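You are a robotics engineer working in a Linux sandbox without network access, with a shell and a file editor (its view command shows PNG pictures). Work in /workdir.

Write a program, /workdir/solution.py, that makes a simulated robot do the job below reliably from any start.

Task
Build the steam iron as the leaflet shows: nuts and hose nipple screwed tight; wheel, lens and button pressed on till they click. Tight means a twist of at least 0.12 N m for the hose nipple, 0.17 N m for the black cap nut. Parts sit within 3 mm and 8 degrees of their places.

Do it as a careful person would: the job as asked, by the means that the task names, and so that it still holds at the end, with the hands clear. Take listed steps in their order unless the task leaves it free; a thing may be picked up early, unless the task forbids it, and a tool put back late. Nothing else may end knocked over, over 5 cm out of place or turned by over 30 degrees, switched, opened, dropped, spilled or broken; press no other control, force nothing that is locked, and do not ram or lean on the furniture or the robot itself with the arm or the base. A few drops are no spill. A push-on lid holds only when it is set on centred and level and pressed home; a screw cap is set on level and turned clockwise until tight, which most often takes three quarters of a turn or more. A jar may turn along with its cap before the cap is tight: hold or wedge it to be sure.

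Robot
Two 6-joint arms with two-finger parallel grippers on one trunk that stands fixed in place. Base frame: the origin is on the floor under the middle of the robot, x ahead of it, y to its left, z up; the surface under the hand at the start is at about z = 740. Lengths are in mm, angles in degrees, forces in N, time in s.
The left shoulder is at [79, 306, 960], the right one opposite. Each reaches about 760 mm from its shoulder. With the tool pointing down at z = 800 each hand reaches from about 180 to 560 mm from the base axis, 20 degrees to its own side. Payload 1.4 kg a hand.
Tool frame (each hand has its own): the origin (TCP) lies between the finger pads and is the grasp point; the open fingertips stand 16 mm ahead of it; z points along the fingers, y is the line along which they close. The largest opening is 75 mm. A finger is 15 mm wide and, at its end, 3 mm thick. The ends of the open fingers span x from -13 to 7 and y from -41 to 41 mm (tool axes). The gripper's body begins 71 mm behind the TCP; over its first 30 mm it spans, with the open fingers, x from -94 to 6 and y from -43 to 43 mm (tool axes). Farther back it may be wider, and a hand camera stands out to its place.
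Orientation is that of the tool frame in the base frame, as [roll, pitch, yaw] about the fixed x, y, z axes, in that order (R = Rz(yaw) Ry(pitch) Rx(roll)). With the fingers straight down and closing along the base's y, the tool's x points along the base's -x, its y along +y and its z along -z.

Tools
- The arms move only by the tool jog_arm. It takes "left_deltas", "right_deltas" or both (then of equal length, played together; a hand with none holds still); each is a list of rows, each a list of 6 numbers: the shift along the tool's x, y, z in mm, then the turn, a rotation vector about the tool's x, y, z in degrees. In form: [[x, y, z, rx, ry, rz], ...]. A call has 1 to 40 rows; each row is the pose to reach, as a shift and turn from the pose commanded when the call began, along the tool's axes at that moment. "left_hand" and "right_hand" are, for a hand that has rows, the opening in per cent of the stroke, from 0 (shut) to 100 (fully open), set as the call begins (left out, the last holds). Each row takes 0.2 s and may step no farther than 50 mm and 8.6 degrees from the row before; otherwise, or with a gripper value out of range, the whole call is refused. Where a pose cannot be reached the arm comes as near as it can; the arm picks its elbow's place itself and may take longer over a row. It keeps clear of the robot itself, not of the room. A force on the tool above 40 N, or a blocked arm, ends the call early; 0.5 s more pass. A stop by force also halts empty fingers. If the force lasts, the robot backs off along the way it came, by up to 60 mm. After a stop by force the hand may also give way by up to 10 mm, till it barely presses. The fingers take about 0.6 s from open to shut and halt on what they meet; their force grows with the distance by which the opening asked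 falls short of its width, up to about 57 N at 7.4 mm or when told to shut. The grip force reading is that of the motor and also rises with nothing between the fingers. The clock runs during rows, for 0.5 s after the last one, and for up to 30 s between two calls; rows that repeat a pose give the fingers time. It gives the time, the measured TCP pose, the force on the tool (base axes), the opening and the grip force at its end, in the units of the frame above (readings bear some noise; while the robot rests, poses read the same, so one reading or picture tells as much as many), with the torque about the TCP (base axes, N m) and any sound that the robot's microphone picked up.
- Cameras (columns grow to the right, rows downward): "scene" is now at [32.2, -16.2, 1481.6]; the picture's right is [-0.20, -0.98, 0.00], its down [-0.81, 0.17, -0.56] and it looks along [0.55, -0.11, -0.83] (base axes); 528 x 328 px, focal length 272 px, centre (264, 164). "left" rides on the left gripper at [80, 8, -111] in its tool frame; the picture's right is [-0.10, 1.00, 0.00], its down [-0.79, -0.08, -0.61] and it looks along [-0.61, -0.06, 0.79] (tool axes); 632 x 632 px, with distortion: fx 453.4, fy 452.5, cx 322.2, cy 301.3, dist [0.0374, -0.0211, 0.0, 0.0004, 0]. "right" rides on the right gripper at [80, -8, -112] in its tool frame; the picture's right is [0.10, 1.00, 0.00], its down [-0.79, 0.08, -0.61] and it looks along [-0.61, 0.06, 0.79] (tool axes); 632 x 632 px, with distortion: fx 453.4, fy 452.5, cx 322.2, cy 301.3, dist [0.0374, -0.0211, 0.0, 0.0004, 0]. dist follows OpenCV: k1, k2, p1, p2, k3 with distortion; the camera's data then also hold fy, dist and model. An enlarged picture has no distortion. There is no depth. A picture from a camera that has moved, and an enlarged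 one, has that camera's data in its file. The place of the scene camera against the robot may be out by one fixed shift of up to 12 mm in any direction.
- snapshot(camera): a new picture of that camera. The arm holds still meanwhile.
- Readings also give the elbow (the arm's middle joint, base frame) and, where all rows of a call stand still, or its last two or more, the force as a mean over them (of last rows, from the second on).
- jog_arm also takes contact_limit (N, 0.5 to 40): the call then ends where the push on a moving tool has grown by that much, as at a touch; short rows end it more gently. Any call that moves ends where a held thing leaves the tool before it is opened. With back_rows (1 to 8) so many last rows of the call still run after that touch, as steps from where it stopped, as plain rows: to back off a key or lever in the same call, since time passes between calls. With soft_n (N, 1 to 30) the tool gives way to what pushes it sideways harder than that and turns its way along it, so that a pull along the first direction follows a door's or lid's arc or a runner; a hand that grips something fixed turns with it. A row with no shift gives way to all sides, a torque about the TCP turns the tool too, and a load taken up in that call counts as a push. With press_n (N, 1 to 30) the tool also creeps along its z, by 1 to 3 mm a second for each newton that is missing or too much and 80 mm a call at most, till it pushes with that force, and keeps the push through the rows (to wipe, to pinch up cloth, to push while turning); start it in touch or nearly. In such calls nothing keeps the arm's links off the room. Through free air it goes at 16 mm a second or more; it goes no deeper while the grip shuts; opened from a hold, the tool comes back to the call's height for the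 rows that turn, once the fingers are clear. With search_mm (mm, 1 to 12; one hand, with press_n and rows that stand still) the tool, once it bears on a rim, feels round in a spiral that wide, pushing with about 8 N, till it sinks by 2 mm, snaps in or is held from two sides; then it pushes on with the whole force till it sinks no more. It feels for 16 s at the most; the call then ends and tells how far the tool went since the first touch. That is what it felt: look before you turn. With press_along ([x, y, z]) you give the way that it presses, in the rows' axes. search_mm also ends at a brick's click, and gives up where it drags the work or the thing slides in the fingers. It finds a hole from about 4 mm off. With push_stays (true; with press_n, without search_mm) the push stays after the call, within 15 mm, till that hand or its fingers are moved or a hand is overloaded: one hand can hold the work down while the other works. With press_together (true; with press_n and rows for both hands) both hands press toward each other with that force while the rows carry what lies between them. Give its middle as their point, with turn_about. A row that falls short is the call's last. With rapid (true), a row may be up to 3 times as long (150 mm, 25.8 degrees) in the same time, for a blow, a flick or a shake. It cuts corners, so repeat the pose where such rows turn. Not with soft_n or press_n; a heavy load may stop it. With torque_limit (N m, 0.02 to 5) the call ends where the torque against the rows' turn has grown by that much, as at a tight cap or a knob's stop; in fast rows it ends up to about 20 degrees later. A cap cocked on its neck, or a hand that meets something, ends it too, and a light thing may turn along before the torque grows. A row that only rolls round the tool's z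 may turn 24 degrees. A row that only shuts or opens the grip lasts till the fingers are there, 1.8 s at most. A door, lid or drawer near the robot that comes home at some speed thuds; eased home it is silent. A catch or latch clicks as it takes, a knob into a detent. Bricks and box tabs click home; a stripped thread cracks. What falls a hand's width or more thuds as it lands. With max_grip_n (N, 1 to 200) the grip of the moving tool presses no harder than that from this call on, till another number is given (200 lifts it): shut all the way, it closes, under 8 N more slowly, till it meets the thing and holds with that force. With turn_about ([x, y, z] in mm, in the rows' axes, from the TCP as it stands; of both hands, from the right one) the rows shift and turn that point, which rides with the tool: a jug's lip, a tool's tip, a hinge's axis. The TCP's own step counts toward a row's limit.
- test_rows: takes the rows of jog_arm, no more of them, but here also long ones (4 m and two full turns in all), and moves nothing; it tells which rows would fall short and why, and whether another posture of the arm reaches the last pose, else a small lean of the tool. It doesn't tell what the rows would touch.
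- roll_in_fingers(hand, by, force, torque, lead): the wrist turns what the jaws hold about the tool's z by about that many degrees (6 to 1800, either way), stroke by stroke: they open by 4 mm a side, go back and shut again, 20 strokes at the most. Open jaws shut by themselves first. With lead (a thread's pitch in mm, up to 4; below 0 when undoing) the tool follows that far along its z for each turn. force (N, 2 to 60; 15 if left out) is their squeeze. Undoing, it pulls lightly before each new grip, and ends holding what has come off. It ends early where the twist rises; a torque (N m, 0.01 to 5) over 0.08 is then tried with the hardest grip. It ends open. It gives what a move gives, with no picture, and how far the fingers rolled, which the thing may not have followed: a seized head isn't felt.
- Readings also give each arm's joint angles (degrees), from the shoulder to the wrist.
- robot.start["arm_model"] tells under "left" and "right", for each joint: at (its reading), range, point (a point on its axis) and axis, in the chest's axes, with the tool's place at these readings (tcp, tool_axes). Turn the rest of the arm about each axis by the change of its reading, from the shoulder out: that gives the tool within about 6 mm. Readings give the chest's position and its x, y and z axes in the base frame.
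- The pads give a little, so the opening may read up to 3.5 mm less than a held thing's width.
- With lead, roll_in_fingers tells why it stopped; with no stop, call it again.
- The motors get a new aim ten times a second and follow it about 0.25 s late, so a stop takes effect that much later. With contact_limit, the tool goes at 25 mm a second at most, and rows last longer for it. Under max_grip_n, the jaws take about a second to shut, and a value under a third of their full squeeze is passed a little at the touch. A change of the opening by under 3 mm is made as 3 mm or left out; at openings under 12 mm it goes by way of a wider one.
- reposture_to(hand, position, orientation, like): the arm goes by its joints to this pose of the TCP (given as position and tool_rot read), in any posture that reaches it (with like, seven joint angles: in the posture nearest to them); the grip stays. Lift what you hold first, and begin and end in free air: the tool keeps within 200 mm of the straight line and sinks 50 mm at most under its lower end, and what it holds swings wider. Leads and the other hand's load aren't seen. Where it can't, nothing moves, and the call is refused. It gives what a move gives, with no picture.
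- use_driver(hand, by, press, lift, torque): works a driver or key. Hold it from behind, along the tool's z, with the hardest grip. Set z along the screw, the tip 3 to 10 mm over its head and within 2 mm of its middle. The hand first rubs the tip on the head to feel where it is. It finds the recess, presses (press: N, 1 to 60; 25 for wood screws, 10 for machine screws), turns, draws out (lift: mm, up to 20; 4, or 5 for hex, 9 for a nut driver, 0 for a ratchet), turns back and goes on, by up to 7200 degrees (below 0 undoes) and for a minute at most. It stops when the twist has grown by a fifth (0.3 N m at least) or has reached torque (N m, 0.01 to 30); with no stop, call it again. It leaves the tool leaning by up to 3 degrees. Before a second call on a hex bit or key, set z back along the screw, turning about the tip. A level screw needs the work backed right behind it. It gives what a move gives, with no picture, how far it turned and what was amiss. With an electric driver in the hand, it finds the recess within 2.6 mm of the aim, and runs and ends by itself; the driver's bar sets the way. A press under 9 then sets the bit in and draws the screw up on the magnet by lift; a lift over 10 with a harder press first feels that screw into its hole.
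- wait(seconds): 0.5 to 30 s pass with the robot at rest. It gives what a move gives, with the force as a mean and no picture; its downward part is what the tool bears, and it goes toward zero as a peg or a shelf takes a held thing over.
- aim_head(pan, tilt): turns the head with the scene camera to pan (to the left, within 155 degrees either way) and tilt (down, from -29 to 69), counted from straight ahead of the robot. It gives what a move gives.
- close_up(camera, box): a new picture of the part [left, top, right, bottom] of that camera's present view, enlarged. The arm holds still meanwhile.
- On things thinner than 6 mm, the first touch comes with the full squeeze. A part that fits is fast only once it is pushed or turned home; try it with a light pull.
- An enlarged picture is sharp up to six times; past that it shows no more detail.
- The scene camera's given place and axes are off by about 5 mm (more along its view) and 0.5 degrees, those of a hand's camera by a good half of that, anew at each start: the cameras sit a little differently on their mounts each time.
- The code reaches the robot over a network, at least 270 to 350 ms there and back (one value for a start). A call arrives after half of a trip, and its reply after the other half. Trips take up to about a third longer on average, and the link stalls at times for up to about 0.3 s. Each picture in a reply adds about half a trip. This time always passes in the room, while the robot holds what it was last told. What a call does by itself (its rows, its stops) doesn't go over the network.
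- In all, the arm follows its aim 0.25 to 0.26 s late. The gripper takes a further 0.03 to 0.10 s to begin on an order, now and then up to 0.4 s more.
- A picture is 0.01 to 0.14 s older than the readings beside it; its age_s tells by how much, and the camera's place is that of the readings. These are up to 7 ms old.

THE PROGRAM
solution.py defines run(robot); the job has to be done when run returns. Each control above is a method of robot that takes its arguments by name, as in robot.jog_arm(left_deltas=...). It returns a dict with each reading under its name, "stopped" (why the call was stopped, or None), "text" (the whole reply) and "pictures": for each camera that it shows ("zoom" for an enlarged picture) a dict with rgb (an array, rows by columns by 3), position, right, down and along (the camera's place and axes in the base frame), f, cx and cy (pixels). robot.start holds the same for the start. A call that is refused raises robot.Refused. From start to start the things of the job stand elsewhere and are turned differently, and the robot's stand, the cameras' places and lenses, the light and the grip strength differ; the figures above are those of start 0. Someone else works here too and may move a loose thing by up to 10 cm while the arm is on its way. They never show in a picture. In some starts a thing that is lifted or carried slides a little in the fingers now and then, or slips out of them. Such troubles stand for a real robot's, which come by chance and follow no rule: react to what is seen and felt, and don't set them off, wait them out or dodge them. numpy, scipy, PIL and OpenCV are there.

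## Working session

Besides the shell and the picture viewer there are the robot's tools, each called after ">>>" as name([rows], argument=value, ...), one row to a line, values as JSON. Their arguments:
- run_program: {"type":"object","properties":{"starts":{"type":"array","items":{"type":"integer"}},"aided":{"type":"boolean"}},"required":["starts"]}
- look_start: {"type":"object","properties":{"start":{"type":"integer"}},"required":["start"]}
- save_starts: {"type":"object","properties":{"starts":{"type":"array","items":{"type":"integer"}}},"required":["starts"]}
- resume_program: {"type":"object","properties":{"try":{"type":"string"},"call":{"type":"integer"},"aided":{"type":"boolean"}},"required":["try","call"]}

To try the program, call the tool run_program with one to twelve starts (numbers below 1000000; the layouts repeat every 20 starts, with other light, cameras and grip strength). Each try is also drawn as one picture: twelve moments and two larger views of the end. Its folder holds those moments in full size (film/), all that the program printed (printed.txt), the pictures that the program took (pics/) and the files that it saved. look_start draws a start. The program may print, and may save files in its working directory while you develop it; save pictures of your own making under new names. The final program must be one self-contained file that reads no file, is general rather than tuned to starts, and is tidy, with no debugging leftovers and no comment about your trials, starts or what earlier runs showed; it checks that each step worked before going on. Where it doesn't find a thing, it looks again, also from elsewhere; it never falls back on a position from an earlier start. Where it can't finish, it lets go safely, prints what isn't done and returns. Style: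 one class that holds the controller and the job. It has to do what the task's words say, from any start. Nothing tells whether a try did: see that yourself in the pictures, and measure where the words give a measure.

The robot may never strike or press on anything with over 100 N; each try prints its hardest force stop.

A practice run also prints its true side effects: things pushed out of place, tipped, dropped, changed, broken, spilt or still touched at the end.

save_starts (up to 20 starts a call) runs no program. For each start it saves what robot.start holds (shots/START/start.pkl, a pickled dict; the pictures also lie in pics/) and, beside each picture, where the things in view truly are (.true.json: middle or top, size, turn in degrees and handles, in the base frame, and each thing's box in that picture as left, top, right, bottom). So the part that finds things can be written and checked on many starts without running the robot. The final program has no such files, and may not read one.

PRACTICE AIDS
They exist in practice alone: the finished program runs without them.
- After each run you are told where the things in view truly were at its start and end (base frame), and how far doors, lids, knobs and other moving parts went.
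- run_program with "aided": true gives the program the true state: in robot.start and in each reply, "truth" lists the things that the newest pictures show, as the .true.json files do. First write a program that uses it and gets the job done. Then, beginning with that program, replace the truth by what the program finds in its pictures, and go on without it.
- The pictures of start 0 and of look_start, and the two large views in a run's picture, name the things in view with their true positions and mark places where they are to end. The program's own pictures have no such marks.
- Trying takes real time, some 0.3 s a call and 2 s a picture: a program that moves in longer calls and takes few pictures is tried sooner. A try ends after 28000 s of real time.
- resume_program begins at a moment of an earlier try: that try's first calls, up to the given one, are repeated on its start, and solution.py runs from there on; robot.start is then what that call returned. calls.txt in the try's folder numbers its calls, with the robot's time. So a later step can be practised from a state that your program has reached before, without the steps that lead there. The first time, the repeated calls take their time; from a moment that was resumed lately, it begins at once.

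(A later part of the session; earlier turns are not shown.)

```bash
cd /workdir; ls runs/023_start124; for s in 120 121 122 123 124 125; do echo == $s; grep -n "SETBACK" runs/023_start$s/log.txt | cut -c1-220; done; echo; grep -n "nipple" runs/023_start124/log.txt | cut -c1-260 | head -150
```

```text
calls.txt
film
film.png
log.txt
look001.jpg
look001.pkl
look002.jpg
look002.pkl
look003.jpg
look003.pkl
look004.jpg
look004.pkl
look005.jpg
look005.pkl
look006.jpg
look006.pkl
look007.jpg
look007.pkl
look008.jpg
look008.pkl
look009.jpg
look009.pkl
look010.jpg
look010.pkl
look011.jpg
look011.pkl
look012.jpg
look012.pkl
look013.jpg
look013.pkl
look014.jpg
look014.pkl
look015.jpg
look015.pkl
look016.jpg
look016.pkl
look017.jpg
look017.pkl
look018.jpg
look018.pkl
look019.jpg
look019.pkl
look020.jpg
look020.pkl
look021.jpg
look021.pkl
look022.jpg
look022.pkl
look023.jpg
look023.pkl
look024.jpg
look024.pkl
look025.jpg
look025.pkl
look026.jpg
look026.pkl
look027.jpg
look027.pkl
look028.jpg
look028.pkl
look029.jpg
look029.pkl
look030.jpg
look030.pkl
look031.jpg
look031.pkl
look032.jpg
look032.pkl
look033.jpg
look033.pkl
look034.jpg
look034.pkl
look035.jpg
look035.pkl
look036.jpg
look036.pkl
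look037.jpg
look037.pkl
look038.jpg
look038.pkl
look039.jpg
look039.pkl
look040.jpg
look040.pkl
look041.jpg
look041.pkl
look042.jpg
look042.pkl
look043.jpg
look043.pkl
look044.jpg
look044.pkl
look045.jpg
look045.pkl
look046.jpg
look046.pkl
look047.jpg
look047.pkl
look048.jpg
look048.pkl
look049.jpg
look049.pkl
look050.jpg
look050.pkl
look051.jpg
look051.pkl
look052.jpg
look052.pkl
look053.jpg
look053.pkl
look054.jpg
look054.pkl
look055.jpg
look055.pkl
look056.jpg
look056.pkl
look057.jpg
look057.pkl
look058.jpg
look058.pkl
look059.jpg
look059.pkl
look060.jpg
look060.pkl
look061.jpg
look061.pkl
look062.jpg
look062.pkl
look063.jpg
look063.pkl
look064.jpg
look064.pkl
look065.jpg
look065.pkl
look066.jpg
look066.pkl
look067.jpg
look067.pkl
look068.jpg
look068.pkl
look069.jpg
look069.pkl
look070.jpg
look070.pkl
look071.jpg
look071.pkl
look072.jpg
look072.pkl
look073.jpg
look073.pkl
look074.jpg
look074.pkl
look075.jpg
look075.pkl
look076.jpg
look076.pkl
look077.jpg
look077.pkl
look078.jpg
look078.pkl
look079.jpg
look079.pkl
look080.jpg
look080.pkl
look081.jpg
look081.pkl
look082.jpg
look082.pkl
look083.jpg
look083.pkl
look084.jpg
look084.pkl
look085.jpg
look085.pkl
look086.jpg
look086.pkl
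look087.jpg
look087.pkl
look088.jpg
look088.pkl
look089.jpg
look089.pkl
look090.jpg
look090.pkl
look091.jpg
look091.pkl
look092.jpg
look092.pkl
look093.jpg
look093.pkl
look094.jpg
look094.pkl
look095.jpg
look095.pkl
look096.jpg
look096.pkl
look097.jpg
look097.pkl
look098.jpg
look098.pkl
look099.jpg
look099.pkl
look100.jpg
look100.pkl
look101.jpg
look101.pkl
look102.jpg
look102.pkl
look103.jpg
look103.pkl
look104.jpg
look104.pkl
look105.jpg
look105.pkl
look106.jpg
look106.pkl
look107.jpg
look107.pkl
look108.jpg
look108.pkl
look109.jpg
look109.pkl
look110.jpg
look110.pkl
look111.jpg
look111.pkl
look112.jpg
look112.pkl
look113.jpg
look113.pkl
look114.jpg
look114.pkl
look115.jpg
look115.pkl
look116.jpg
look116.pkl
look117.jpg
look117.pkl
look118.jpg
look118.pkl
look119.jpg
look119.pkl
look120.jpg
look120.pkl
look121.jpg
look121.pkl
look122.jpg
look122.pkl
look123.jpg
look123.pkl
look124.jpg
look124.pkl
look125.jpg
look125.pkl
look126.jpg
look126.pkl
look127.jpg
look127.pkl
look128.jpg
look128.pkl
look129.jpg
look129.pkl
look130.jpg
look130.pkl
look131.jpg
look131.pkl
look132.jpg
look132.pkl
look133.jpg
look133.pkl
look134.jpg
look134.pkl
look135.jpg
look135.pkl
look136.jpg
look136.pkl
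look137.jpg
look137.pkl
look138.jpg
look138.pkl
look139.jpg
look139.pkl
look140.jpg
look140.pkl
look141.jpg
look141.pkl
look142.jpg
look142.pkl
look143.jpg
look143.pkl
look144.jpg
look144.pkl
look145.jpg
look145.pkl
look146.jpg
look146.pkl
look147.jpg
look147.pkl
look148.jpg
look148.pkl
look149.jpg
look149.pkl
look150.jpg
look150.pkl
look151.jpg
look151.pkl
look152.jpg
look152.pkl
look153.jpg
look153.pkl
look154.jpg
look154.pkl
look155.jpg
look155.pkl
look156.jpg
look156.pkl
look157.jpg
look157.pkl
look158.jpg
look158.pkl
look159.jpg
look159.pkl
look160.jpg
look160.pkl
look161.jpg
look161.pkl
look162.jpg
look162.pkl
look163.jpg
look163.pkl
look164.jpg
look164.pkl
look165.jpg
look165.pkl
look166.jpg
look166.pkl
look167.jpg
look167.pkl
look168.jpg
look168.pkl
look169.jpg
look169.pkl
look170.jpg
look170.pkl
look171.jpg
look171.pkl
look172.jpg
look172.pkl
look173.jpg
look173.pkl
look174.jpg
look174.pkl
look175.jpg
look175.pkl
look176.jpg
look176.pkl
look177.jpg
look177.pkl
look178.jpg
look178.pkl
look179.jpg
look179.pkl
look180.jpg
look180.pkl
look181.jpg
look181.pkl
look182.jpg
look182.pkl
look183.jpg
look183.pkl
look184.jpg
look184.pkl
look185.jpg
look185.pkl
look186.jpg
look186.pkl
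look187.jpg
look187.pkl
look188.jpg
look188.pkl
look189.jpg
look189.pkl
look190.jpg
look190.pkl
look191.jpg
look191.pkl
look192.jpg
look192.pkl
look193.jpg
look193.pkl
look194.jpg
look194.pkl
look195.jpg
look195.pkl
look196.jpg
look196.pkl
look197.jpg
look197.pkl
look198.jpg
look198.pkl
look199.jpg
look199.pkl
look200.jpg
look200.pkl
look201.jpg
look201.pkl
look202.jpg
look202.pkl
look203.jpg
look203.pkl
look204.jpg
look204.pkl
look205.jpg
look205.pkl
look206.jpg
look206.pkl
look207.jpg
look207.pkl
look208.jpg
look208.pkl
look209.jpg
look209.pkl
look210.jpg
look210.pkl
look211.jpg
look211.pkl
look212.jpg
look212.pkl
look213.jpg
look213.pkl
look214.jpg
look214.pkl
look215.jpg
look215.pkl
look216.jpg
look216.pkl
look217.jpg
look217.pkl
look218.jpg
look218.pkl
look219.jpg
look219.pkl
look220.jpg
look220.pkl
look221.jpg
look221.pkl
look222.jpg
look222.pkl
look223.jpg
look223.pkl
look224.jpg
look224.pkl
look225.jpg
look225.pkl
look226.jpg
look226.pkl
look227.jpg
look227.pkl
look228.jpg
look228.pkl
look229.jpg
look229.pkl
look230.jpg
look230.pkl
look231.jpg
look231.pkl
look232.jpg
look232.pkl
look233.jpg
look233.pkl
look234.jpg
look234.pkl
look235.jpg
look235.pkl
look236.jpg
look236.pkl
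pics
printed.txt
solution.py
state_00_c16.pkl
state_01_c78.pkl
state_02_c109.pkl
state_03_c134.pkl
state_04_c166.pkl
state_05_c193.pkl
state_06_c220.pkl
state_07_c294.pkl
state_08_c325.pkl
state_09_c350.pkl
state_09_c537.pkl
state_09_c693.pkl
state_09_c849.pkl
state_10_c969.pkl
state_11_c1003.pkl
state_12_c1035.pkl
state_13_c1070.pkl
state_14_c1101.pkl
state_15_c1127.pkl
state_16_c1268.pkl
state_17_c1411.pkl
== 120
365: 683.9 c380 SETBACK 4 the spacer did not go on 
461: 900.2 c497 SETBACK 6 the right arm was stopped: stopped in row 6 (right hand): the held thing left the tool; the commanded pose is now the measured one 
487: 960.8 c531 SETBACK 6 the right arm was stopped: stopped in row 7 (right hand): the held thing left the tool; the commanded pose is now the measured one 
618:1232.1 c664 SETBACK 8 the seat of the lens cannot be reached with this hold 
== 121
606:1239.6 c605 SETBACK 13 the seat of the washer cannot be reached with this hold 
== 122
== 123
60: 132.8 c53 SETBACK 0 the fingers did not get down to the element 
103: 222.9 c90 SETBACK 0 the seat of the element cannot be reached with this hold 
== 124
519:1112.7 c524 SETBACK 9 the nipple did not get tight 
671:1465.6 c680 SETBACK 9 the nipple did not get tight 
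824:1817.5 c836 SETBACK 9 the nipple did not get tight 
== 125

14:  15.1 c16 survey nipple [(0.62, [390.0, -340.0]), (0.13, [376.0, 403.0]), (0.1, [395.0, -345.0])]
346: 691.8 c350 way nipple 9 0.06 right 0 3
359: 724.1 c363 hover nipple 1.10 [[-2.9, -0.5, 15.1]] [0. 0.]
363: 730.1 c367 hover nipple 0.45 [[-1.8, 0.5, 14.2]] [0. 0.]
368: 737.7 c372 entered nipple 4.80 [[-0.2, 0.2, 4.4]] False
369: 745.2 c374 seated nipple 4.18 False
387: 792.6 c393 stroke nipple 142.50 h 4.63 [0.08 0.11 0.1  0.11] lag 0.81 w 19.40 52.20
394: 811.1 c400 stroke nipple 142.50 h 4.16 [0.08 0.11 0.12 0.11] lag 0.71 w 19.80 52.10
401: 829.1 c407 stroke nipple 142.50 h 3.90 [0.1  0.09 0.11 0.11] lag 0.64 w 19.40 52.80
408: 846.3 c414 stroke nipple 142.50 h 3.36 [0.12 0.05 0.09 0.1 ] lag 0.38 w 19.80 52.40
415: 864.3 c421 stroke nipple 142.50 h 2.88 [0.06 0.09 0.08 0.1 ] lag 0.36 w 19.40 53.00
423: 884.3 c429 stroke nipple 142.50 h 2.41 [0.1  0.04 0.1  0.07] lag 0.42 w 19.80 52.20
430: 902.6 c436 stroke nipple 142.50 h 2.01 [0.11 0.07 0.09 0.1 ] lag 0.48 w 19.40 53.10
438: 922.7 c444 stroke nipple 142.50 h 1.37 [0.09 0.05 0.13 0.26] lag 1.67 w 19.80 52.20
443: 936.9 c449 stroke nipple 142.50 h 1.06 [0.23 0.54] lag 3.16 w 19.40 53.70
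448: 948.8 c454 stroke nipple 142.50 h 0.97 [0.25 0.48] lag 2.74 w 19.50 42.30
454: 962.6 c460 stroke nipple 142.50 h 1.03 [0.21 0.47] lag 2.67 w 19.50 42.40
460: 976.7 c466 stroke nipple 142.50 h 1.02 [0.26 0.51] lag 2.76 w 19.50 42.20
465: 988.5 c471 stroke nipple 142.50 h 1.09 [0.21 0.47] lag 2.67 w 19.50 42.40
470:1000.4 c476 stroke nipple 142.50 h 0.89 [0.19 0.47] lag 2.95 w 19.50 42.80
475:1012.3 c481 stroke nipple 142.50 h 0.81 [0.24 0.42] lag 2.59 w 19.50 42.60
480:1024.0 c486 stroke nipple 142.50 h 0.86 [0.2 0.5] lag 2.78 w 19.50 42.10
485:1036.0 c491 stroke nipple 142.50 h 0.87 [0.21 0.5 ] lag 2.58 w 19.50 43.20
490:1047.6 c496 stroke nipple 142.50 h 0.93 [0.24 0.45] lag 2.70 w 19.50 42.40
495:1059.2 c501 stroke nipple 142.50 h 0.87 [0.2  0.48] lag 2.73 w 19.50 42.20
501:1073.2 c507 stroke nipple 142.50 h 0.78 [0.24 0.43] lag 2.67 w 19.50 42.40
506:1084.7 c512 stroke nipple 142.50 h 0.81 [0.2  0.45] lag 2.87 w 19.50 42.80
512:1098.7 c518 stroke nipple 142.50 h 0.86 [0.24 0.46] lag 2.89 w 19.50 42.40
518:1112.7 c524 stroke nipple 142.50 h 1.08 [0.26 0.5 ] lag 2.63 w 19.50 42.00
519:1112.7 c524 SETBACK 9 the nipple did not get tight 
543:1172.0 c553 stroke nipple 142.50 h 1.14 [0.22 0.56] lag 3.10 w 19.40 53.00
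549:1185.8 c559 stroke nipple 142.50 h 1.21 [0.2  0.44] lag 2.58 w 19.50 42.80
556:1201.9 c566 stroke nipple 142.50 h 1.23 [0.25 0.48] lag 2.77 w 19.50 42.60
564:1219.9 c574 stroke nipple 142.50 h 1.19 [0.19 0.46] lag 2.63 w 19.50 42.60
570:1233.5 c580 stroke nipple 142.50 h 1.17 [0.22 0.45] lag 2.51 w 19.50 42.20
575:1245.2 c585 stroke nipple 142.50 h 1.31 [0.23 0.44] lag 2.61 w 19.50 42.00
580:1257.2 c590 stroke nipple 142.50 h 1.21 [0.2  0.47] lag 2.71 w 19.50 42.10
586:1270.6 c596 stroke nipple 142.50 h 1.20 [0.21 0.48] lag 2.67 w 19.50 42.50
591:1282.2 c601 stroke nipple 142.50 h 1.22 [0.22 0.48] lag 2.73 w 19.50 42.40
596:1293.8 c606 stroke nipple 142.50 h 1.12 [0.25 0.44] lag 2.51 w 19.50 42.30
601:1305.7 c611 stroke nipple 142.50 h 1.11 [0.22 0.5 ] lag 2.54 w 19.50 42.30
607:1319.7 c617 stroke nipple 142.50 h 0.96 [0.21 0.5 ] lag 2.50 w 19.50 41.90
613:1333.6 c623 stroke nipple 142.50 h 1.03 [0.21 0.51] lag 2.61 w 19.50 42.60
619:1347.4 c629 stroke nipple 142.50 h 0.92 [0.24 0.47] lag 2.74 w 19.50 42.30
626:1363.3 c636 stroke nipple 142.50 h 1.02 [0.23 0.45] lag 2.43 w 19.50 42.40
631:1375.1 c641 stroke nipple 142.50 h 1.01 [0.25 0.45] lag 2.68 w 19.50 42.60
636:1386.9 c646 stroke nipple 142.50 h 1.00 [0.18 0.47] lag 2.58 w 19.50 42.40
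641:1398.6 c651 stroke nipple 142.50 h 0.94 [0.22 0.49] lag 2.69 w 19.50 42.70
646:1410.5 c656 stroke nipple 142.50 h 0.79 [0.22 0.44] lag 2.58 w 19.50 42.10
652:1424.2 c662 stroke nipple 142.50 h 0.84 [0.19 0.43] lag 2.56 w 19.50 42.00
658:1438.1 c668 stroke nipple 142.50 h 0.61 [0.25 0.46] lag 2.59 w 19.50 41.90
664:1452.0 c674 stroke nipple 142.50 h 0.79 [0.28 0.47] lag 2.70 w 19.50 43.10
670:1465.6 c680 stroke nipple 142.50 h 0.86 [0.25 0.47] lag 2.56 w 19.50 42.40
671:1465.6 c680 SETBACK 9 the nipple did not get tight 
689:1512.3 c703 stroke nipple 142.50 h 0.93 [0.24 0.55] lag 3.34 w 19.40 52.80
695:1526.0 c709 stroke nipple 142.50 h 0.96 [0.21 0.49] lag 2.56 w 19.50 42.50
701:1539.6 c715 stroke nipple 142.50 h 0.91 [0.27 0.46] lag 2.58 w 19.50 42.70
707:1553.2 c721 stroke nipple 142.50 h 0.82 [0.24 0.47] lag 2.79 w 19.50 42.30
712:1565.0 c726 stroke nipple 142.50 h 0.95 [0.23 0.45] lag 2.40 w 19.50 42.40
718:1578.8 c732 stroke nipple 142.50 h 1.04 [0.25 0.46] lag 2.81 w 19.50 41.80
723:1590.8 c737 stroke nipple 142.50 h 1.02 [0.22 0.46] lag 2.88 w 19.50 42.30
731:1609.1 c745 stroke nipple 142.50 h 0.93 [0.27 0.44] lag 2.40 w 19.50 42.30
741:1631.0 c755 stroke nipple 142.50 h 0.95 [0.24 0.49] lag 2.63 w 19.50 41.90
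746:1642.7 c760 stroke nipple 142.50 h 0.86 [0.23 0.49] lag 2.42 w 19.50 42.40
751:1654.7 c765 stroke nipple 142.50 h 0.99 [0.21 0.47] lag 2.75 w 19.50 41.90
756:1666.4 c770 stroke nipple 142.50 h 0.84 [0.23 0.44] lag 2.70 w 19.50 42.80
761:1677.9 c775 stroke nipple 142.50 h 1.07 [0.23 0.45] lag 2.61 w 19.50 42.10
770:1696.7 c783 stroke nipple 142.50 h 0.93 [0.25 0.43] lag 2.60 w 19.50 42.30
776:1710.4 c789 stroke nipple 142.50 h 0.91 [0.23 0.44] lag 2.69 w 19.50 42.00
781:1722.1 c794 stroke nipple 142.50 h 0.83 [0.26 0.46] lag 2.79 w 19.50 42.40
788:1737.8 c801 stroke nipple 142.50 h 0.89 [0.24 0.46] lag 2.60 w 19.50 42.40
794:1751.5 c807 stroke nipple 142.50 h 0.85 [0.25 0.46] lag 2.75 w 19.50 42.10
800:1765.0 c813 stroke nipple 142.50 h 0.93 [0.25 0.47] lag 2.78 w 19.50 42.40
805:1776.5 c818 stroke nipple 142.50 h 0.90 [0.23 0.46] lag 2.73 w 19.50 41.70
812:1792.2 c825 stroke nipple 142.50 h 0.83 [0.25 0.51] lag 2.59 w 19.50 42.40
818:1806.0 c831 stroke nipple 142.50 h 0.96 [0.23 0.43] lag 2.67 w 19.50 42.10
823:1817.5 c836 stroke nipple 142.50 h 0.90 [0.24 0.47] lag 2.54 w 19.50 42.40
824:1817.5 c836 SETBACK 9 the nipple did not get tight 
844:1867.9 c861 stroke nipple 142.50 h 0.93 [0.24 0.46] lag 2.64 w 19.70 52.80
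851:1883.6 c868 stroke nipple 142.50 h 0.91 [0.2  0.44] lag 2.80 w 19.80 48.30
857:1897.3 c874 stroke nipple 142.50 h 0.92 [0.2  0.41] lag 2.55 w 19.80 47.60
862:1908.9 c879 stroke nipple 142.50 h 0.97 [0.2 0.4] lag 2.71 w 19.80 47.40
868:1922.7 c885 stroke nipple 142.50 h 0.99 [0.24 0.45] lag 2.36 w 19.70 47.30
874:1936.0 c891 stroke nipple 142.50 h 0.96 [0.23 0.42] lag 2.76 w 19.80 47.20
881:1951.6 c898 stroke nipple 142.50 h 1.02 [0.25 0.44] lag 2.58 w 19.70 47.80
888:1967.3 c905 stroke nipple 142.50 h 1.02 [0.28 0.41] lag 2.60 w 19.80 48.30
894:1980.7 c911 stroke nipple 142.50 h 0.93 [0.25 0.39] lag 2.49 w 19.80 47.90
904:2002.7 c921 stroke nipple 142.50 h 0.96 [0.26 0.38] lag 2.46 w 19.70 46.90
910:2016.7 c927 stroke nipple 142.50 h 0.90 [0.23 0.44] lag 2.32 w 19.70 47.80
916:2030.4 c933 stroke nipple 142.50 h 1.09 [0.23 0.47] lag 2.63 w 19.70 47.90
921:2041.8 c938 stroke nipple 142.50 h 1.00 [0.26 0.44] lag 2.62 w 19.70 47.80
928:2057.6 c945 stroke nipple 142.50 h 0.97 [0.22 0.43] lag 2.41 w 19.70 47.60
934:2071.4 c951 stroke nipple 142.50 h 1.03 [0.25 0.45] lag 2.56 w 19.80 48.20
941:2087.3 c958 stroke nipple 142.50 h 1.00 [0.21 0.42] lag 2.78 w 19.80 47.80
946:2098.8 c963 stroke nipple 142.50 h 1.18 [0.3] lag 1.43 w 19.50 45.60
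950:2103.7 c969 check nipple 9 1.43 [ 1.84 -1.6 ] False
```

View /workdir/runs/023_start124/film.png

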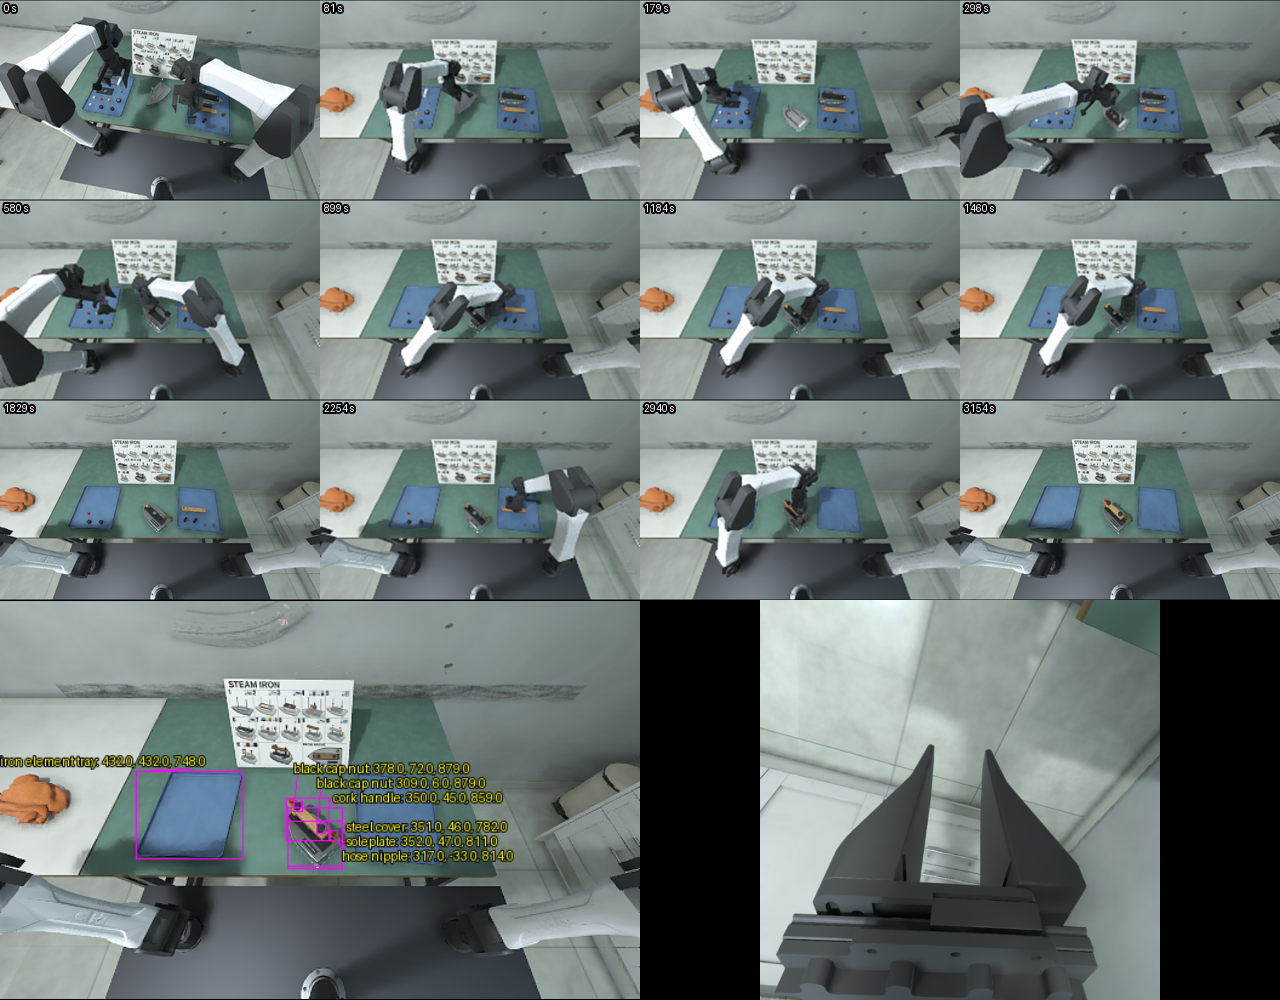

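```bash
cd /workdir; for s in 120 121 122 123 124 125; do d=runs/023_start$s; echo $s $(stat -c %y $d/solution.py | cut -c12-19) $(stat -c %y $d/look001.jpg | cut -c12-19) $(stat -c %y $d/log.txt | cut -c12-19) $(stat -c %y $d/film.png | cut -c12-19); done; grep -il "crack" runs/023_*/log.txt runs/023_*/calls.txt; echo; for s in 120 121 122 123 125 124; do echo == $s; grep -E "stroke|check (nut|nipple)" runs/023_start$s/log.txt | awk '/check/{print p3; print p2; print p1; print; next}{p3=p2;p2=p1;p1=$0}' | cut -c1-130; done; df -h /workdir | tail -1
```

```text
120 07:02:57 07:05:05 08:21:25 00:00:00
121 07:03:09 07:05:07 08:17:12 00:00:00
122 07:02:56 07:04:58 08:14:42 00:00:00
123 07:02:57 07:04:58 08:11:26 00:00:00
124 07:02:56 07:05:08 08:44:43 00:00:00
125 07:03:09 07:05:09 08:09:25 00:00:00

== 120
1520.8 c803 stroke nipple 142.50 h 3.58 [0.12 0.1  0.1  0.11] lag 0.54 w 20.00 34.00
1538.3 c810 stroke nipple 142.50 h 3.02 [0.13 0.11 0.13 0.33] lag 1.77 w 19.20 33.70
1550.6 c814 stroke nipple 142.50 h 2.52 [0.43] lag 2.02 w 19.60 32.20
1555.5 c820 check nipple 9 1.66 [ 1.09 -1.83] False
2216.4 c1129 stroke nut 240.00 h 2.22 [0.12 0.11 0.09 4.58 6.3  5.73] lag 0.48 w 21.80 33.90
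2237.0 c1136 stroke nut 240.00 h 1.66 [0.11 0.21 0.41] lag 2.36 w 22.20 35.40
2252.4 c1142 stroke nut 240.00 h 1.45 [0.64] lag 3.58 w 21.80 49.50
2257.1 c1148 check nut 16 0.51 [ 0.18 -0.76] False
2584.2 c1278 stroke nut 240.00 h 3.15 [0.12 0.12 0.09 9.17 6.3  6.88] lag 0.47 w 21.80 33.90
2607.7 c1286 stroke nut 240.00 h 2.57 [0.09 0.19 0.32 0.57] lag 2.57 w 21.80 33.30
2621.4 c1290 stroke nut 240.00 h 2.13 [0.67] lag 3.76 w 21.80 50.00
2626.1 c1296 check nut 15 1.07 [-0.36 -1.31] False
== 121
 983.2 c471 stroke nipple 142.50 h 1.46 [0.06 0.11 0.18 0.28] lag 2.08 w 19.60 33.10
 999.3 c477 stroke nipple 142.50 h 1.00 [0.34] lag 2.02 w 19.90 34.00
1007.7 c481 stroke nipple 142.50 h 0.82 [0.52] lag 3.02 w 19.60 49.90
1013.0 c487 check nipple 9 0.26 [ 1.7  -1.34] False
1718.6 c819 stroke nut 240.00 h 0.82 [0.12 0.05 0.1  5.73 6.3  5.16] lag 0.61 w 21.70 32.60
1741.3 c827 stroke nut 240.00 h 0.49 [0.11 0.14 0.44] lag 2.27 w 21.70 32.90
1755.0 c832 stroke nut 240.00 h -0.25 [0.45] lag 2.46 w 21.70 31.80
1759.4 c838 check nut 16 -0.04 [0.29 0.41] False
2144.0 c988 stroke nut 232.50 h 1.03 [ 0.06  0.09  0.07 14.32 17.76 13.75] lag 2.04 w 21.70 32.50
2162.7 c994 stroke nut 232.50 h 0.30 [0.37] lag 2.37 w 21.70 32.20
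2172.9 c998 stroke nut 232.50 h 0.26 [0.46] lag 2.34 w 21.70 55.00
2177.3 c1004 check nut 15 1.06 [0.63 0.04] False
== 122
 996.4 c482 stroke nipple 142.50 h 0.88 [0.3] lag 2.15 w 19.40 32.50
1011.6 c489 stroke nipple 142.50 h 0.87 [0.26 0.5 ] lag 3.08 w 19.70 48.30
1023.3 c494 stroke nipple 142.50 h 0.95 [0.32] lag 1.96 w 19.60 52.30
1028.7 c500 check nipple 9 1.83 [ 0.75 -1.99] False
1702.1 c802 stroke nut 240.00 h 3.27 [0.13 0.09 0.08 5.16 8.02 6.3 ] lag 1.27 w 21.90 34.50
1724.7 c810 stroke nut 240.00 h 2.86 [0.08 0.13 0.43] lag 2.46 w 21.80 34.80
1738.3 c815 stroke nut 240.00 h 2.91 [0.49] lag 2.55 w 21.80 33.50
1742.7 c821 check nut 16 0.54 [ 0.01 -0.19] False
2058.3 c944 stroke nut 240.00 h 1.04 [0.12 0.09 0.09 6.88 5.16 7.45] lag 0.71 w 21.90 35.70
2080.6 c952 stroke nut 240.00 h 0.64 [0.07 0.2  0.46] lag 3.03 w 21.90 35.50
2094.0 c957 stroke nut 240.00 h 0.62 [0.51] lag 3.26 w 21.80 34.10
2098.3 c963 check nut 15 0.40 [ 0.81 -0.22] False
== 123
1064.2 c506 stroke nipple 142.50 h 1.49 [0.1  0.08 0.09 0.07] lag 0.50 w 19.80 34.80
1082.0 c513 stroke nipple 142.50 h 0.80 [0.09 0.11 0.11 0.31] lag 2.07 w 19.50 30.40
1096.8 c518 stroke nipple 142.50 h 0.44 [0.39] lag 2.22 w 19.80 30.30
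1101.7 c524 check nipple 9 1.09 [ 1.5  -1.81] False
1740.6 c819 stroke nut 232.50 h 1.80 [0.08 0.14 0.11 8.02 5.73 5.16] lag 1.08 w 22.00 30.80
1766.9 c829 stroke nut 232.50 h 1.13 [0.11 0.12 0.18 0.27 0.38] lag 2.38 w 22.00 31.00
1782.4 c834 stroke nut 232.50 h 0.60 [0.39] lag 2.43 w 22.00 31.00
1787.0 c840 check nut 15 0.41 [ 0.72 -0.22] False
2080.5 c957 stroke nut 232.50 h 1.68 [0.11 0.12 0.12 5.73 6.88 5.73] lag 1.26 w 22.00 30.10
2104.4 c966 stroke nut 232.50 h 0.86 [0.15 0.13 0.16 0.28 0.41] lag 2.57 w 22.00 31.40
2120.2 c971 stroke nut 232.50 h 0.15 [0.45] lag 2.67 w 22.00 30.10
2124.6 c977 check nut 16 0.97 [0.76 0.4 ] False
== 125
 915.6 c459 stroke nipple 142.50 h 1.31 [0.08 0.08 0.14 0.26] lag 1.90 w 19.70 39.00
 926.9 c463 stroke nipple 142.50 h 0.60 [0.45] lag 2.83 w 19.60 38.80
 935.0 c467 stroke nipple 142.50 h 0.09 [0.49] lag 2.80 w 19.60 40.00
 939.8 c473 check nipple 9 0.81 [ 1.19 -1.3 ] False
1608.1 c800 stroke nut 232.50 h 2.41 [0.12 0.08 0.12 0.19 0.43] lag 2.35 w 21.70 38.10
1623.0 c805 stroke nut 232.50 h 2.09 [0.34 0.5 ] lag 2.92 w 21.70 38.50
1631.9 c809 stroke nut 232.50 h 2.13 [0.48] lag 3.02 w 22.00 41.90
1636.1 c815 check nut 15 0.54 [ 0.45 -0.88] False
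1926.8 c938 stroke nut 240.00 h 0.60 [0.08 0.08 0.07 6.3  6.88 5.73] lag 0.87 w 21.70 39.80
1948.1 c946 stroke nut 240.00 h -0.25 [0.12 0.15 0.37] lag 2.45 w 21.80 39.30
1960.4 c951 stroke nut 240.00 h -0.68 [0.51] lag 2.74 w 21.70 39.30
1964.9 c957 check nut 16 1.12 [ 1.06 -0.17] False
== 124
2071.4 c951 stroke nipple 142.50 h 1.03 [0.25 0.45] lag 2.56 w 19.80 48.20
2087.3 c958 stroke nipple 142.50 h 1.00 [0.21 0.42] lag 2.78 w 19.80 47.80
2098.8 c963 stroke nipple 142.50 h 1.18 [0.3] lag 1.43 w 19.50 45.60
2103.7 c969 check nipple 9 1.43 [ 1.84 -1.6 ] False
2716.3 c1251 stroke nut 240.00 h 2.33 [0.09 0.08 0.1  4.58 4.01 6.3 ] lag 0.77 w 21.60 50.70
2736.2 c1258 stroke nut 240.00 h 1.91 [0.08 0.1  0.35] lag 1.85 w 21.80 51.90
2747.1 c1262 stroke nut 240.00 h 1.37 [0.48] lag 2.73 w 21.60 50.60
2751.6 c1268 check nut 16 1.00 [ 1.31 -1.09] False
3060.0 c1392 stroke nut 240.00 h 0.85 [0.09 0.08 0.1  6.3  3.44 5.16] lag 1.09 w 21.60 51.60
3081.3 c1400 stroke nut 240.00 h 0.34 [0.1  0.13 0.35] lag 1.71 w 21.80 51.40
3094.4 c1405 stroke nut 240.00 h -0.14 [0.4] lag 2.83 w 21.80 51.40
3098.9 c1411 check nut 15 0.87 [0.35 0.42] False
/dev/vda        252G   12G   70G  15% /
```

```bash
cd /workdir; sed -n 872,952p src/h_robot.py; grep -n "TIGHT" src/*.py | head; cat src/e_parts.py | sed -n 1,68p
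```

```text
    def shift_iron(self):
        """Takes the iron by a stud to where it is built best, in as many goes as the arms need."""
        goal, (grips, _, _, firm) = self.choose_station(), holds(IRON)
        for _ in range(5):
            now = self.where(IRON)
            if span(gap(now, goal)) < 18:
                return
            taking, world, ways = self.takings(IRON), self.world(self.assembly()), [(np.inf,)]
            swing = wrap(yaw_of(goal) - yaw_of(now))
            for share, turning in itertools.product((1, 0.75, 0.5, 0.3), (swing, swing - np.copysign(2 * np.pi, swing))):
                path = np.array([level(now[:3, 3] + s * (goal - now)[:3, 3], yaw_of(now) + s * turning)
                                 for s in np.linspace(0, share, 25)])
                if clearance(SHAPES[IRON], path[-1], world, 8) < 8:
                    continue
                for lift, hand in itertools.product((3, 30, 75), SIDE):
                    if min(clearance(SHAPES[IRON], lifted(T, max(lift - 15, 0)), world, 8) for T in path[2:]) >= 8:
                        costs = taking[hand][:, 0] + self.effort(hand, lifted(path, lift)[:, None] @ grips).max(0)
                        costs[(firm & (self.done < 7)) != (lift > 3)] = np.inf
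                        ways.append((costs.min() + 14 * (1 - share) + abs(turning) + lift / 25, hand, costs.argmin(), lift, path))
            way = min(ways, key=lambda way: way[0])
            self.log('shift', *way[:4])  #dev
            if not np.isfinite(way[0]):
                return
            _, hand, hold, lift, path = way
            self.take(hand, IRON, hold, 0)
            tools = lifted(path @ grips[hold], lift)
            self.move(hand, tools[0], speed=14.0)
            self.settle(hand, tools[0], 4.0, PAD)
            self.follow(hand, tools, speed=25.0 if lift > 3 else 10.0)
            self.set_down(hand, IRON, path[-1])
            if not self.look(hand, [IRON]):
                self.survey()

    # ------------------------------------------------------------------------- putting together

    def seat(self):
        """This step's seat on the iron, shifted with the part that guides it."""
        kind, seat, entry, _ = STEPS[self.done]
        for name in self.assembly():
            if kind_of(name) == GUIDES.get(kind):
                T = self.frames[name][1]
                return np.r_[apply(T, (*seat[:2], entry - T[2, 3]))[:2], seat[2]]
        return np.array(seat, float)

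    def offsets(self, name):
        """Where the middle of a part's foot, or its two holes, stand from this step's seat."""
        ends = spots((-STUD_X, STUD_X) if kind_of(name) in LONG else (0,), (0,), 0)
        parent, T = self.frames[name]
        if parent in SIDE:
            T = inverse(self.where(IRON)) @ self.tool(parent) @ T
        return apply(T, ends) - ends - self.seat()

    def height(self, name):
        return self.offsets(name)[:, 2].max()

    def choose_spin(self, hand, name, present=None):
        """How a held part is best turned about its seat, as it lies in the fingers, and where it is let go."""
        kind, iron = KINDS[self.done], self.where(IRON)
        planned = self.puttings(self.done, iron[None])[hand][0, self.hold]
        ways = [(np.inf,)]
        for spin in np.flatnonzero(np.isfinite(planned)):
            T = pose(self.seat()) @ spins(kind)[spin] @ inverse(self.frames[name][1])
            cost, drop = seating(self.done, T, holds(kind)[1][self.hold])
            if kind in LONG and not np.isfinite(cost):
                cost, drop = seating(self.done, seatings(self.done)[0][self.hold, spin], holds(kind)[1][self.hold])
            ways.append((planned[spin] + cost + min(self.effort(hand, iron @ T), 10) - 2 * (spin == present), spin, drop))
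        if not np.isfinite(min(ways)[0]):
            self.put_aside()
            raise RuntimeError('the seat of the %s cannot be reached with this hold' % kind)
        return min(ways)[1:]

    def mount(self, hand, name):
        """Brings a held part over its seat, lines it up by sight and puts it on."""
        kind, seat, entry, ending = STEPS[self.done]
        (spin, drop), long, way_in = self.choose_spin(hand, name), kind in LONG, entry - seat[2]

        def at(height, shift=(0, 0)):
            return self.where(IRON) @ pose(self.seat() + (*shift, height)) @ spins(kind)[spin] @ inverse(self.frames[name][1])

        def hovering(shift):
src/g_plan.py:29:TIGHT = {'nipple': 0.12, 'nut': 0.17}
src/h_robot.py:639:            if kind in TIGHT:
src/h_robot.py:1091:                if twists[-1] > TIGHT[kind]:
src/h_robot.py:1094:            if resisted and twists[0] > TIGHT[kind]:
src/h_robot.py:1097:            resisted = twists[-1] > TIGHT[kind]


# ----------------------------------------------------------------------------- the parts
# Each part stands on z = 0. The long ones have their origin between the studs and x towards the heel.

TABLE, TRAY_FLOOR, TRAY_RIM = 740.0, 744.0, 756.0
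STUD_X, STUD_TOP = 47.5, 141.6
SOLE_TOP, PAD_TOP, PLATE_TOP, STRIP_TOP, POST_TOP, HANDLE_TOP = 14.0, 23.0, 31.0, 59.8, 104.8, 126.8
FUSE_X, LENS_X, BUTTON_X, STUB = -25.9, -70.4, -74.3, (66.6, 34.8)


def hull_outline(nose, corner, heel, half_widths):
    return mirrored([(nose, 0)] + list(zip((-100, -80, -60, -40, -20, 0, 20, 45, 70, corner, heel), half_widths)))


def stud_holes(r, z):
    return join(ring(r, z, -STUD_X), ring(r, z, STUD_X))


def soleplate_shape():
    outline = hull_outline(-115.7, 87.6, 91.4, (12.8, 26.5, 37.3, 45.5, 50.9, 54.0, 54.9, 54.5, 53.5, 52.0, 48.1))
    pad = mirrored([(-40.5 - 21.3 * np.cos(a), 21.3 * np.sin(a)) for a in np.linspace(0, np.pi / 2, 5)] + [(57.9, 21.3)])
    stud = [(2.9, PAD_TOP), (2.9, 120.0), (2.9, STUD_TOP - 0.9), (2.0, STUD_TOP)]
    return join(slab(outline, 2.0, SOLE_TOP), slab(pad, SOLE_TOP, PAD_TOP, False),
                *(lathe(stud, x, creases=(0, 1, 3)) for x in (-STUD_X, STUD_X)))


def element_shape():
    bend = [(-40.5 - 27.75 * np.sin(a), 27.75 * np.cos(a), 3.9) for a in np.linspace(0, np.pi, 9)]
    tube = [(60, 27.75, 3.9), *bend, (60, -27.75, 3.9)]
    return join(*(rod(a, b, 4.0) for a, b in zip(tube, tube[1:])), block(60, 75.8, 33, 0, 18.7),
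                *(lathe([(2.9, 18.7), (2.9, 21.1)], 68, y) for y in (-22, 22)))


def plate_shape():
    shape = join(block(-57.35, 57.35, 25.85, 0.3, 7.8), stud_holes(3.5, 7.8), ring(6.5, 7.8, FUSE_X), ring(12.95, 7.8))
    sides = [((s * 11, s * 57.35), (-25.85, 25.85)) for s in (1, -1)] + [((-57.35, 57.35), (s * 12, s * 25.85)) for s in (1, -1)]
    return dict(shape, solids=make_shape(hulls=[cuboid(xs, ys, (0.3, 7.8)) for xs, ys in sides])['solids'])


def cover_shape():
    outline = hull_outline(-111.0, 84.9, 88.7, (9.3, 23.0, 33.6, 42.5, 48.0, 51.1, 52.1, 51.6, 50.7, 49.4, 45.6))
    label = raised([(7.5, -42.9), (67.4, -42.9), (67.4, -27.1), (7.5, -27.1)], 35.5)
    return join(slab(outline, 0, 35.5, False), block(-79.2, 77.3, 18.85, 35.5, 45.3), wire(label, True),
                stud_holes(3.8, 45.3), ring(5.85, 45.3), lathe([(4, 45.3), (4, 50.2), (2.9, 51.4)], LENS_X),
                lathe([(7.7, 35.5), (7.7, 45.8), (3.85, 45.8), (3.85, 53.5), (3, 54.6)], *STUB, creases=(0, 1, 2, 4)))


SHAPES = {
    'soleplate': soleplate_shape(),
    'element': element_shape(),
    'plate': plate_shape(),
    'cover': cover_shape(),
    'handle': join(bar(-85.4, 67.3, 13.9, 22, 4.6), stud_holes(3.5, 22), stud_holes(3.5, 0),
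                   lathe([(4, 22), (4, 27), (3.1, 28)], BUTTON_X)),
    'fuse': lathe([(5.9, 0.6), (5.9, 4), (5.7, 4), (5.7, 16.8), (5.9, 16.8), (5.9, 19.7), (5, 20.9)], creases=(0, 1, 4, 5, 6)),
    'thermostat': lathe([(12.45, 0), (12.45, 5.5), (12.45, 18.6), (11.6, 19.4), (4.5, 19.4), (4.5, 36.8), (3, 36.8),
                         (3, 44), (2, 45)], creases=(0, 1, 2, 4, 5, 8)),
    'spacer': join(lathe([(8, 0), (8, 15.5)]), ring(3.5, 14.8), ring(3.5, 0)),
    'wheel': join(lathe([(15.5, 0), (15.5, 12.3), (14.7, 13.7)]), ring(9.85, 14), ring(3.2, 0)),
    'lens': join(lathe([(7, 0), (7, 10.8), (5, 12.9)]), ring(4.2, 0)),
    'nipple': join(lathe([(10.1, 0), (10.1, 12), (5.15, 12), (5.15, 21), (6.2, 22), (6.2, 26.9), (4.6, 28.6)],
                         creases=(0, 1, 2, 4, 5, 6)), ring(2.1, 28.6), ring(4.2, 0)),
    'post': join(lathe([(8.45, 0), (8.45, 45)]), ring(3.5, 44.5), ring(3.5, 0)),
    'washer': join(lathe([(9.3, 0), (9.3, 2.6)]), ring(3.5, 2.6), ring(3.5, 0)),
    'nut': join(lathe([(11.2, 0), (11.2, 15.6), (8.5, 18.2)]), ring(3.3, 0)),
    'button': join(lathe([(7.7, 0), (7.7, 11), (5.75, 13)]), ring(4.2, 0)),
}
```

```bash
cd /workdir; p(){ echo "== $1 $2"; sed -n "$2p" runs/023_start$1/log.txt | grep -v -E " (drive|survey) " | cut -c1-200; }; p 120 598,640; p 121 588,625; p 123 44,125
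```

```text
== 120 598,640
1210.9 c655   look 104 0.7s [0.78 0.59] left hand moved [ 2.02 -0.77 -0.57  0.11  1.22 -0.03] sole0:0.74/56 nut 0:0.71/27 nut 0:0.80/12 lens0:0.59/54 cove0:0.80/254 whee0:0.77/88
1210.9 c655      load moved [ 0.11  0.12 -0.09 -0.16  0.1   0.  ]
1210.9 c655   look 105 0.6s [0.78 0.59] left hand moved [ 2.02 -0.77 -0.57  0.11  1.22 -0.03] sole0:0.74/56 nut 0:0.71/27 nut 0:0.80/12 lens0:0.59/54 cove0:0.80/254 whee0:0.77/88
1210.9 c655      load moved [ 0.11  0.12 -0.09 -0.16  0.1   0.  ]
1210.9 c655   look 106 0.7s [0.78 0.63] left hand moved [ 1.41 -0.61 -0.68  0.06  1.28 -0.37] sole0:0.73/55 nut 0:0.74/27 nut 0:0.80/12 lens0:0.63/53 cove0:0.79/254 whee0:0.77/88
1210.9 c655      load moved [  0.58   0.4   -2.93 -15.2    8.05   0.21]
1218.8 c657   look 107 0.6s [0.56] left hand moved [-0.15 -0.47 -1.67  0.41 -0.15 -0.38] sole0:0.71/145 nut 0:0.77/32 lens0:0.56/54 cove0:0.79/283 whee0:0.78/131
1218.8 c657      load moved [ 0.65  0.59 -0.67  0.17 -0.68 -0.  ]
1218.8 c657   look 108 0.5s [0.56] left hand moved [-0.15 -0.47 -1.67  0.42 -0.15 -0.38] sole0:0.71/145 nut 0:0.77/32 lens0:0.56/54 cove0:0.80/283 whee0:0.78/131
1218.8 c657      load moved [ 0.65  0.59 -0.67  0.17 -0.68 -0.  ]
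1218.8 c657   look 109 0.5s [0.71] left hand moved [-0.15 -0.47 -1.67  0.41 -0.15 -0.38] sole0:0.71/145 nut 0:0.77/32 lens0:0.71/57 cove0:0.79/283 whee0:0.78/131
1218.8 c657      load moved [  0.36   0.3    1.15  11.66 -13.27   0.06]
1232.1 c664   look 110 0.5s [0.79] left hand moved [ 0.17  0.24 -0.1   0.11  0.23 -0.11] sole0:0.72/60 nut 0:0.70/15 lens0:0.79/59 butt0:0.87/15 cove0:0.78/291
1232.1 c664 SETBACK 8 the seat of the lens cannot be reached with this hold 
1244.2 c684 way lens 8 0.98 left 0 4
1265.7 c686   look 111 0.5s [0.8] left hand moved [ 0.9  -0.27  0.66  0.03 -1.41  0.02] sole0:0.63/15 cove0:0.80/265 nut 0:0.75/72 nut 0:0.84/15 lens0:0.80/61
1282.0 c694   look 112 0.7s [0.75 0.71] left hand moved [ 0.46 -1.52  0.34  0.33  0.81 -0.08] sole0:0.80/87 cove0:0.74/358 whee0:0.74/150 nut 0:0.74/48 nut 0:0.74/46 lens0:0.71/52
1282.0 c694      load moved [-0.13 -0.28 -0.93 -0.78  0.88  0.04]
== 121 588,625
1203.3 c584 seated handle 0.36 False
1208.4 c590   look 112 3.0s [0.83 0.82] right hand moved [-0.33 -0.27 -0.21 -0.23  0.01  0.06] sole0:0.75/37 nut 0:0.55/15 cove0:0.85/184 whee0:0.70/12 hand0:0.75/179 sole1:0.77/61 cove1:0.85/327 whee
1208.4 c590 check handle 12 0.39 [-0.27 -0.43] False
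1208.4 c590 way washer 14 3.23 right 3 4
1218.4 c594   look 113 0.3s [0.85] right hand moved [ 1.69  3.31 -1.    0.01 -0.   -0.52] wash0:0.84/67 wash0:0.85/68 wash1:0.85/173 wash2:0.81/44 wash2:0.72/43
1232.2 c600   look 114 0.1s [0.79] right hand moved [ 0.47  0.26 -0.1   0.11 -0.11  0.05] wash0:0.82/70 wash0:0.79/65
1232.2 c600      load moved [ 0.32  0.08 -1.06 -0.03 -1.49 -0.  ]
1239.6 c605   look 115 0.2s [0.84] right hand moved [ 0.    0.17  1.3   0.21 -0.05  0.02] wash0:0.82/73 wash0:0.84/61
1239.6 c605 SETBACK 13 the seat of the washer cannot be reached with this hold 
1249.6 c622 way washer 13 2.28 right 1 4
1271.5 c626   look 116 0.3s [0.82] right hand moved [ 0.18  0.97  1.1   0.22  0.   -0.16] wash0:0.81/63 wash0:0.84/55 wash1:0.82/166 wash2:0.73/39 wash2:0.83/51
1283.9 c631   look 117 1.1s [0.75 0.7 ] right hand moved [-0.07 -1.26 -1.22 -0.08  0.36 -0.06] sole0:0.77/109 cove0:0.81/344 whee0:0.50/45 nipp0:0.59/71 hand0:0.76/276 wash0:0.70/63 wash0:0.70/30
1283.9 c631      load moved [ 0.2  -0.35  0.12  0.81  0.65  0.  ]
1289.2 c636   look 118 3.5s [0.75 0.75] right hand moved [-0.65  0.51  0.43 -0.29 -0.21  0.16] sole0:0.80/159 cove0:0.75/368 whee0:0.57/53 lens0:0.65/9 nipp0:0.56/62 hand0:0.75/280 wash0:0.72/64 wash0
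1289.2 c636      load moved [-0.18  0.3   0.41 -1.89 -1.07 -0.04]
1289.2 c636 hover washer 1.79 [[-0.4, -1.5, 22.1]] [0. 0.]
== 123 44,125
 108.7 c40   look 4 0.6s [0.77] left hand moved [-19.77  -6.49   1.08  -0.78  -2.6   -2.17] elem0:0.77/392 ther0:0.60/101
 112.3 c42   look 5 0.8s [0.56] left hand moved [ 2.36  5.92  4.01 -0.01 -0.42 -0.35] elem0:0.56/437 ther0:0.61/122
 112.3 c42   look 6 0.9s [0.56] left hand moved [-0.08  6.35  4.67 -0.2  -0.38  1.16] elem0:0.56/436 ther0:0.08/128
 115.8 c44   look 7 0.3s [0.6] left hand moved [ 0.01 -0.61  0.79  0.21 -0.09 -0.21] elem0:0.60/385 ther0:0.62/118
 132.8 c53 SETBACK 0 the fingers did not get down to the element 
 158.7 c70 examine element 0 ['0.80:0F', '0.77:2', '0.77:2', '0.77:2', '0.77:2', '0.77:2', '0.77:2', '0.77:2', '0.77:1'] [[  0.     0.     1.  ]
 [488.75 365.44 744.03]]
 158.7 c70    truly []
 158.7 c73   look 8 1.5s [0.75] left hand moved [-0.39 -1.79 -1.63 -1.45 -1.25  0.27] plat0:0.67/228 elem0:0.75/320 ther0:0.70/30 nut 0:0.70/34 nut 0:0.69/47 spac0:0.73/35 lens0:0.66/39 butt0:0.73/47 
 158.7 c73 way element 0 9.36 left 18 0
 158.7 c73 stop 5.45 left 4 [480.   0.]
 183.7 c75   look 9 1.0s [0.71] left hand moved [ 2.75 -3.07 -5.88 -0.54  0.34 -0.7 ] sole0:0.65/48 plat0:0.64/90 elem0:0.71/328 ther0:0.60/30 whee0:0.65/75 fuse0:0.69/80
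 202.3 c83   look 10 0.4s [0.82 0.74] left hand moved [ 4.84 -3.11  2.77  0.79 -0.09  0.23] sole0:0.82/119 hand0:0.76/19 elem0:0.74/354 post0:0.87/13 post0:0.81/43
 202.3 c83      load moved [-2.89 -2.39 -4.76  1.98 -0.92 -0.67]
 215.0 c85   look 11 0.5s [0.7] left hand moved [ 0.35  4.08 -3.44  0.56 -0.19 -0.07] sole0:0.82/265 elem0:0.70/354 post0:0.77/10
 215.0 c85      load moved [-0.15 -0.12  0.12  0.09 -0.28 -0.01]
 222.9 c90   look 12 0.6s [0.58] left hand moved [-0.52  0.98 -1.02  0.13  0.28  0.01] sole0:0.80/248 hand0:0.84/15 elem0:0.58/320
 222.9 c90   look 13 0.6s [0.58] left hand moved [-0.49  0.99 -1.02  0.12  0.28  0.01] sole0:0.80/248 hand0:0.84/15 elem0:0.58/320
 222.9 c90 SETBACK 0 the seat of the element cannot be reached with this hold 
 254.3 c108 examine element 0 ['0.80:0F', '0.77:0', '0.77:1', '0.76:1', '0.76:1', '0.76:1', '0.76:1', '0.76:1', '0.76:1'] [[  0.     0.     1.  ]
 [452.49 -28.5  740.04]]
 254.3 c108    truly []
 254.3 c111   look 14 1.2s [0.75] right hand moved [-1.69  2.71 -0.76 -0.59 -0.37  0.04] sole0:0.86/227 cove0:0.77/15 elem0:0.75/312 sole1:0.86/233 elem1:0.73/454 sole2:0.77/211 cove2:0.67/84 hand2:0.
```

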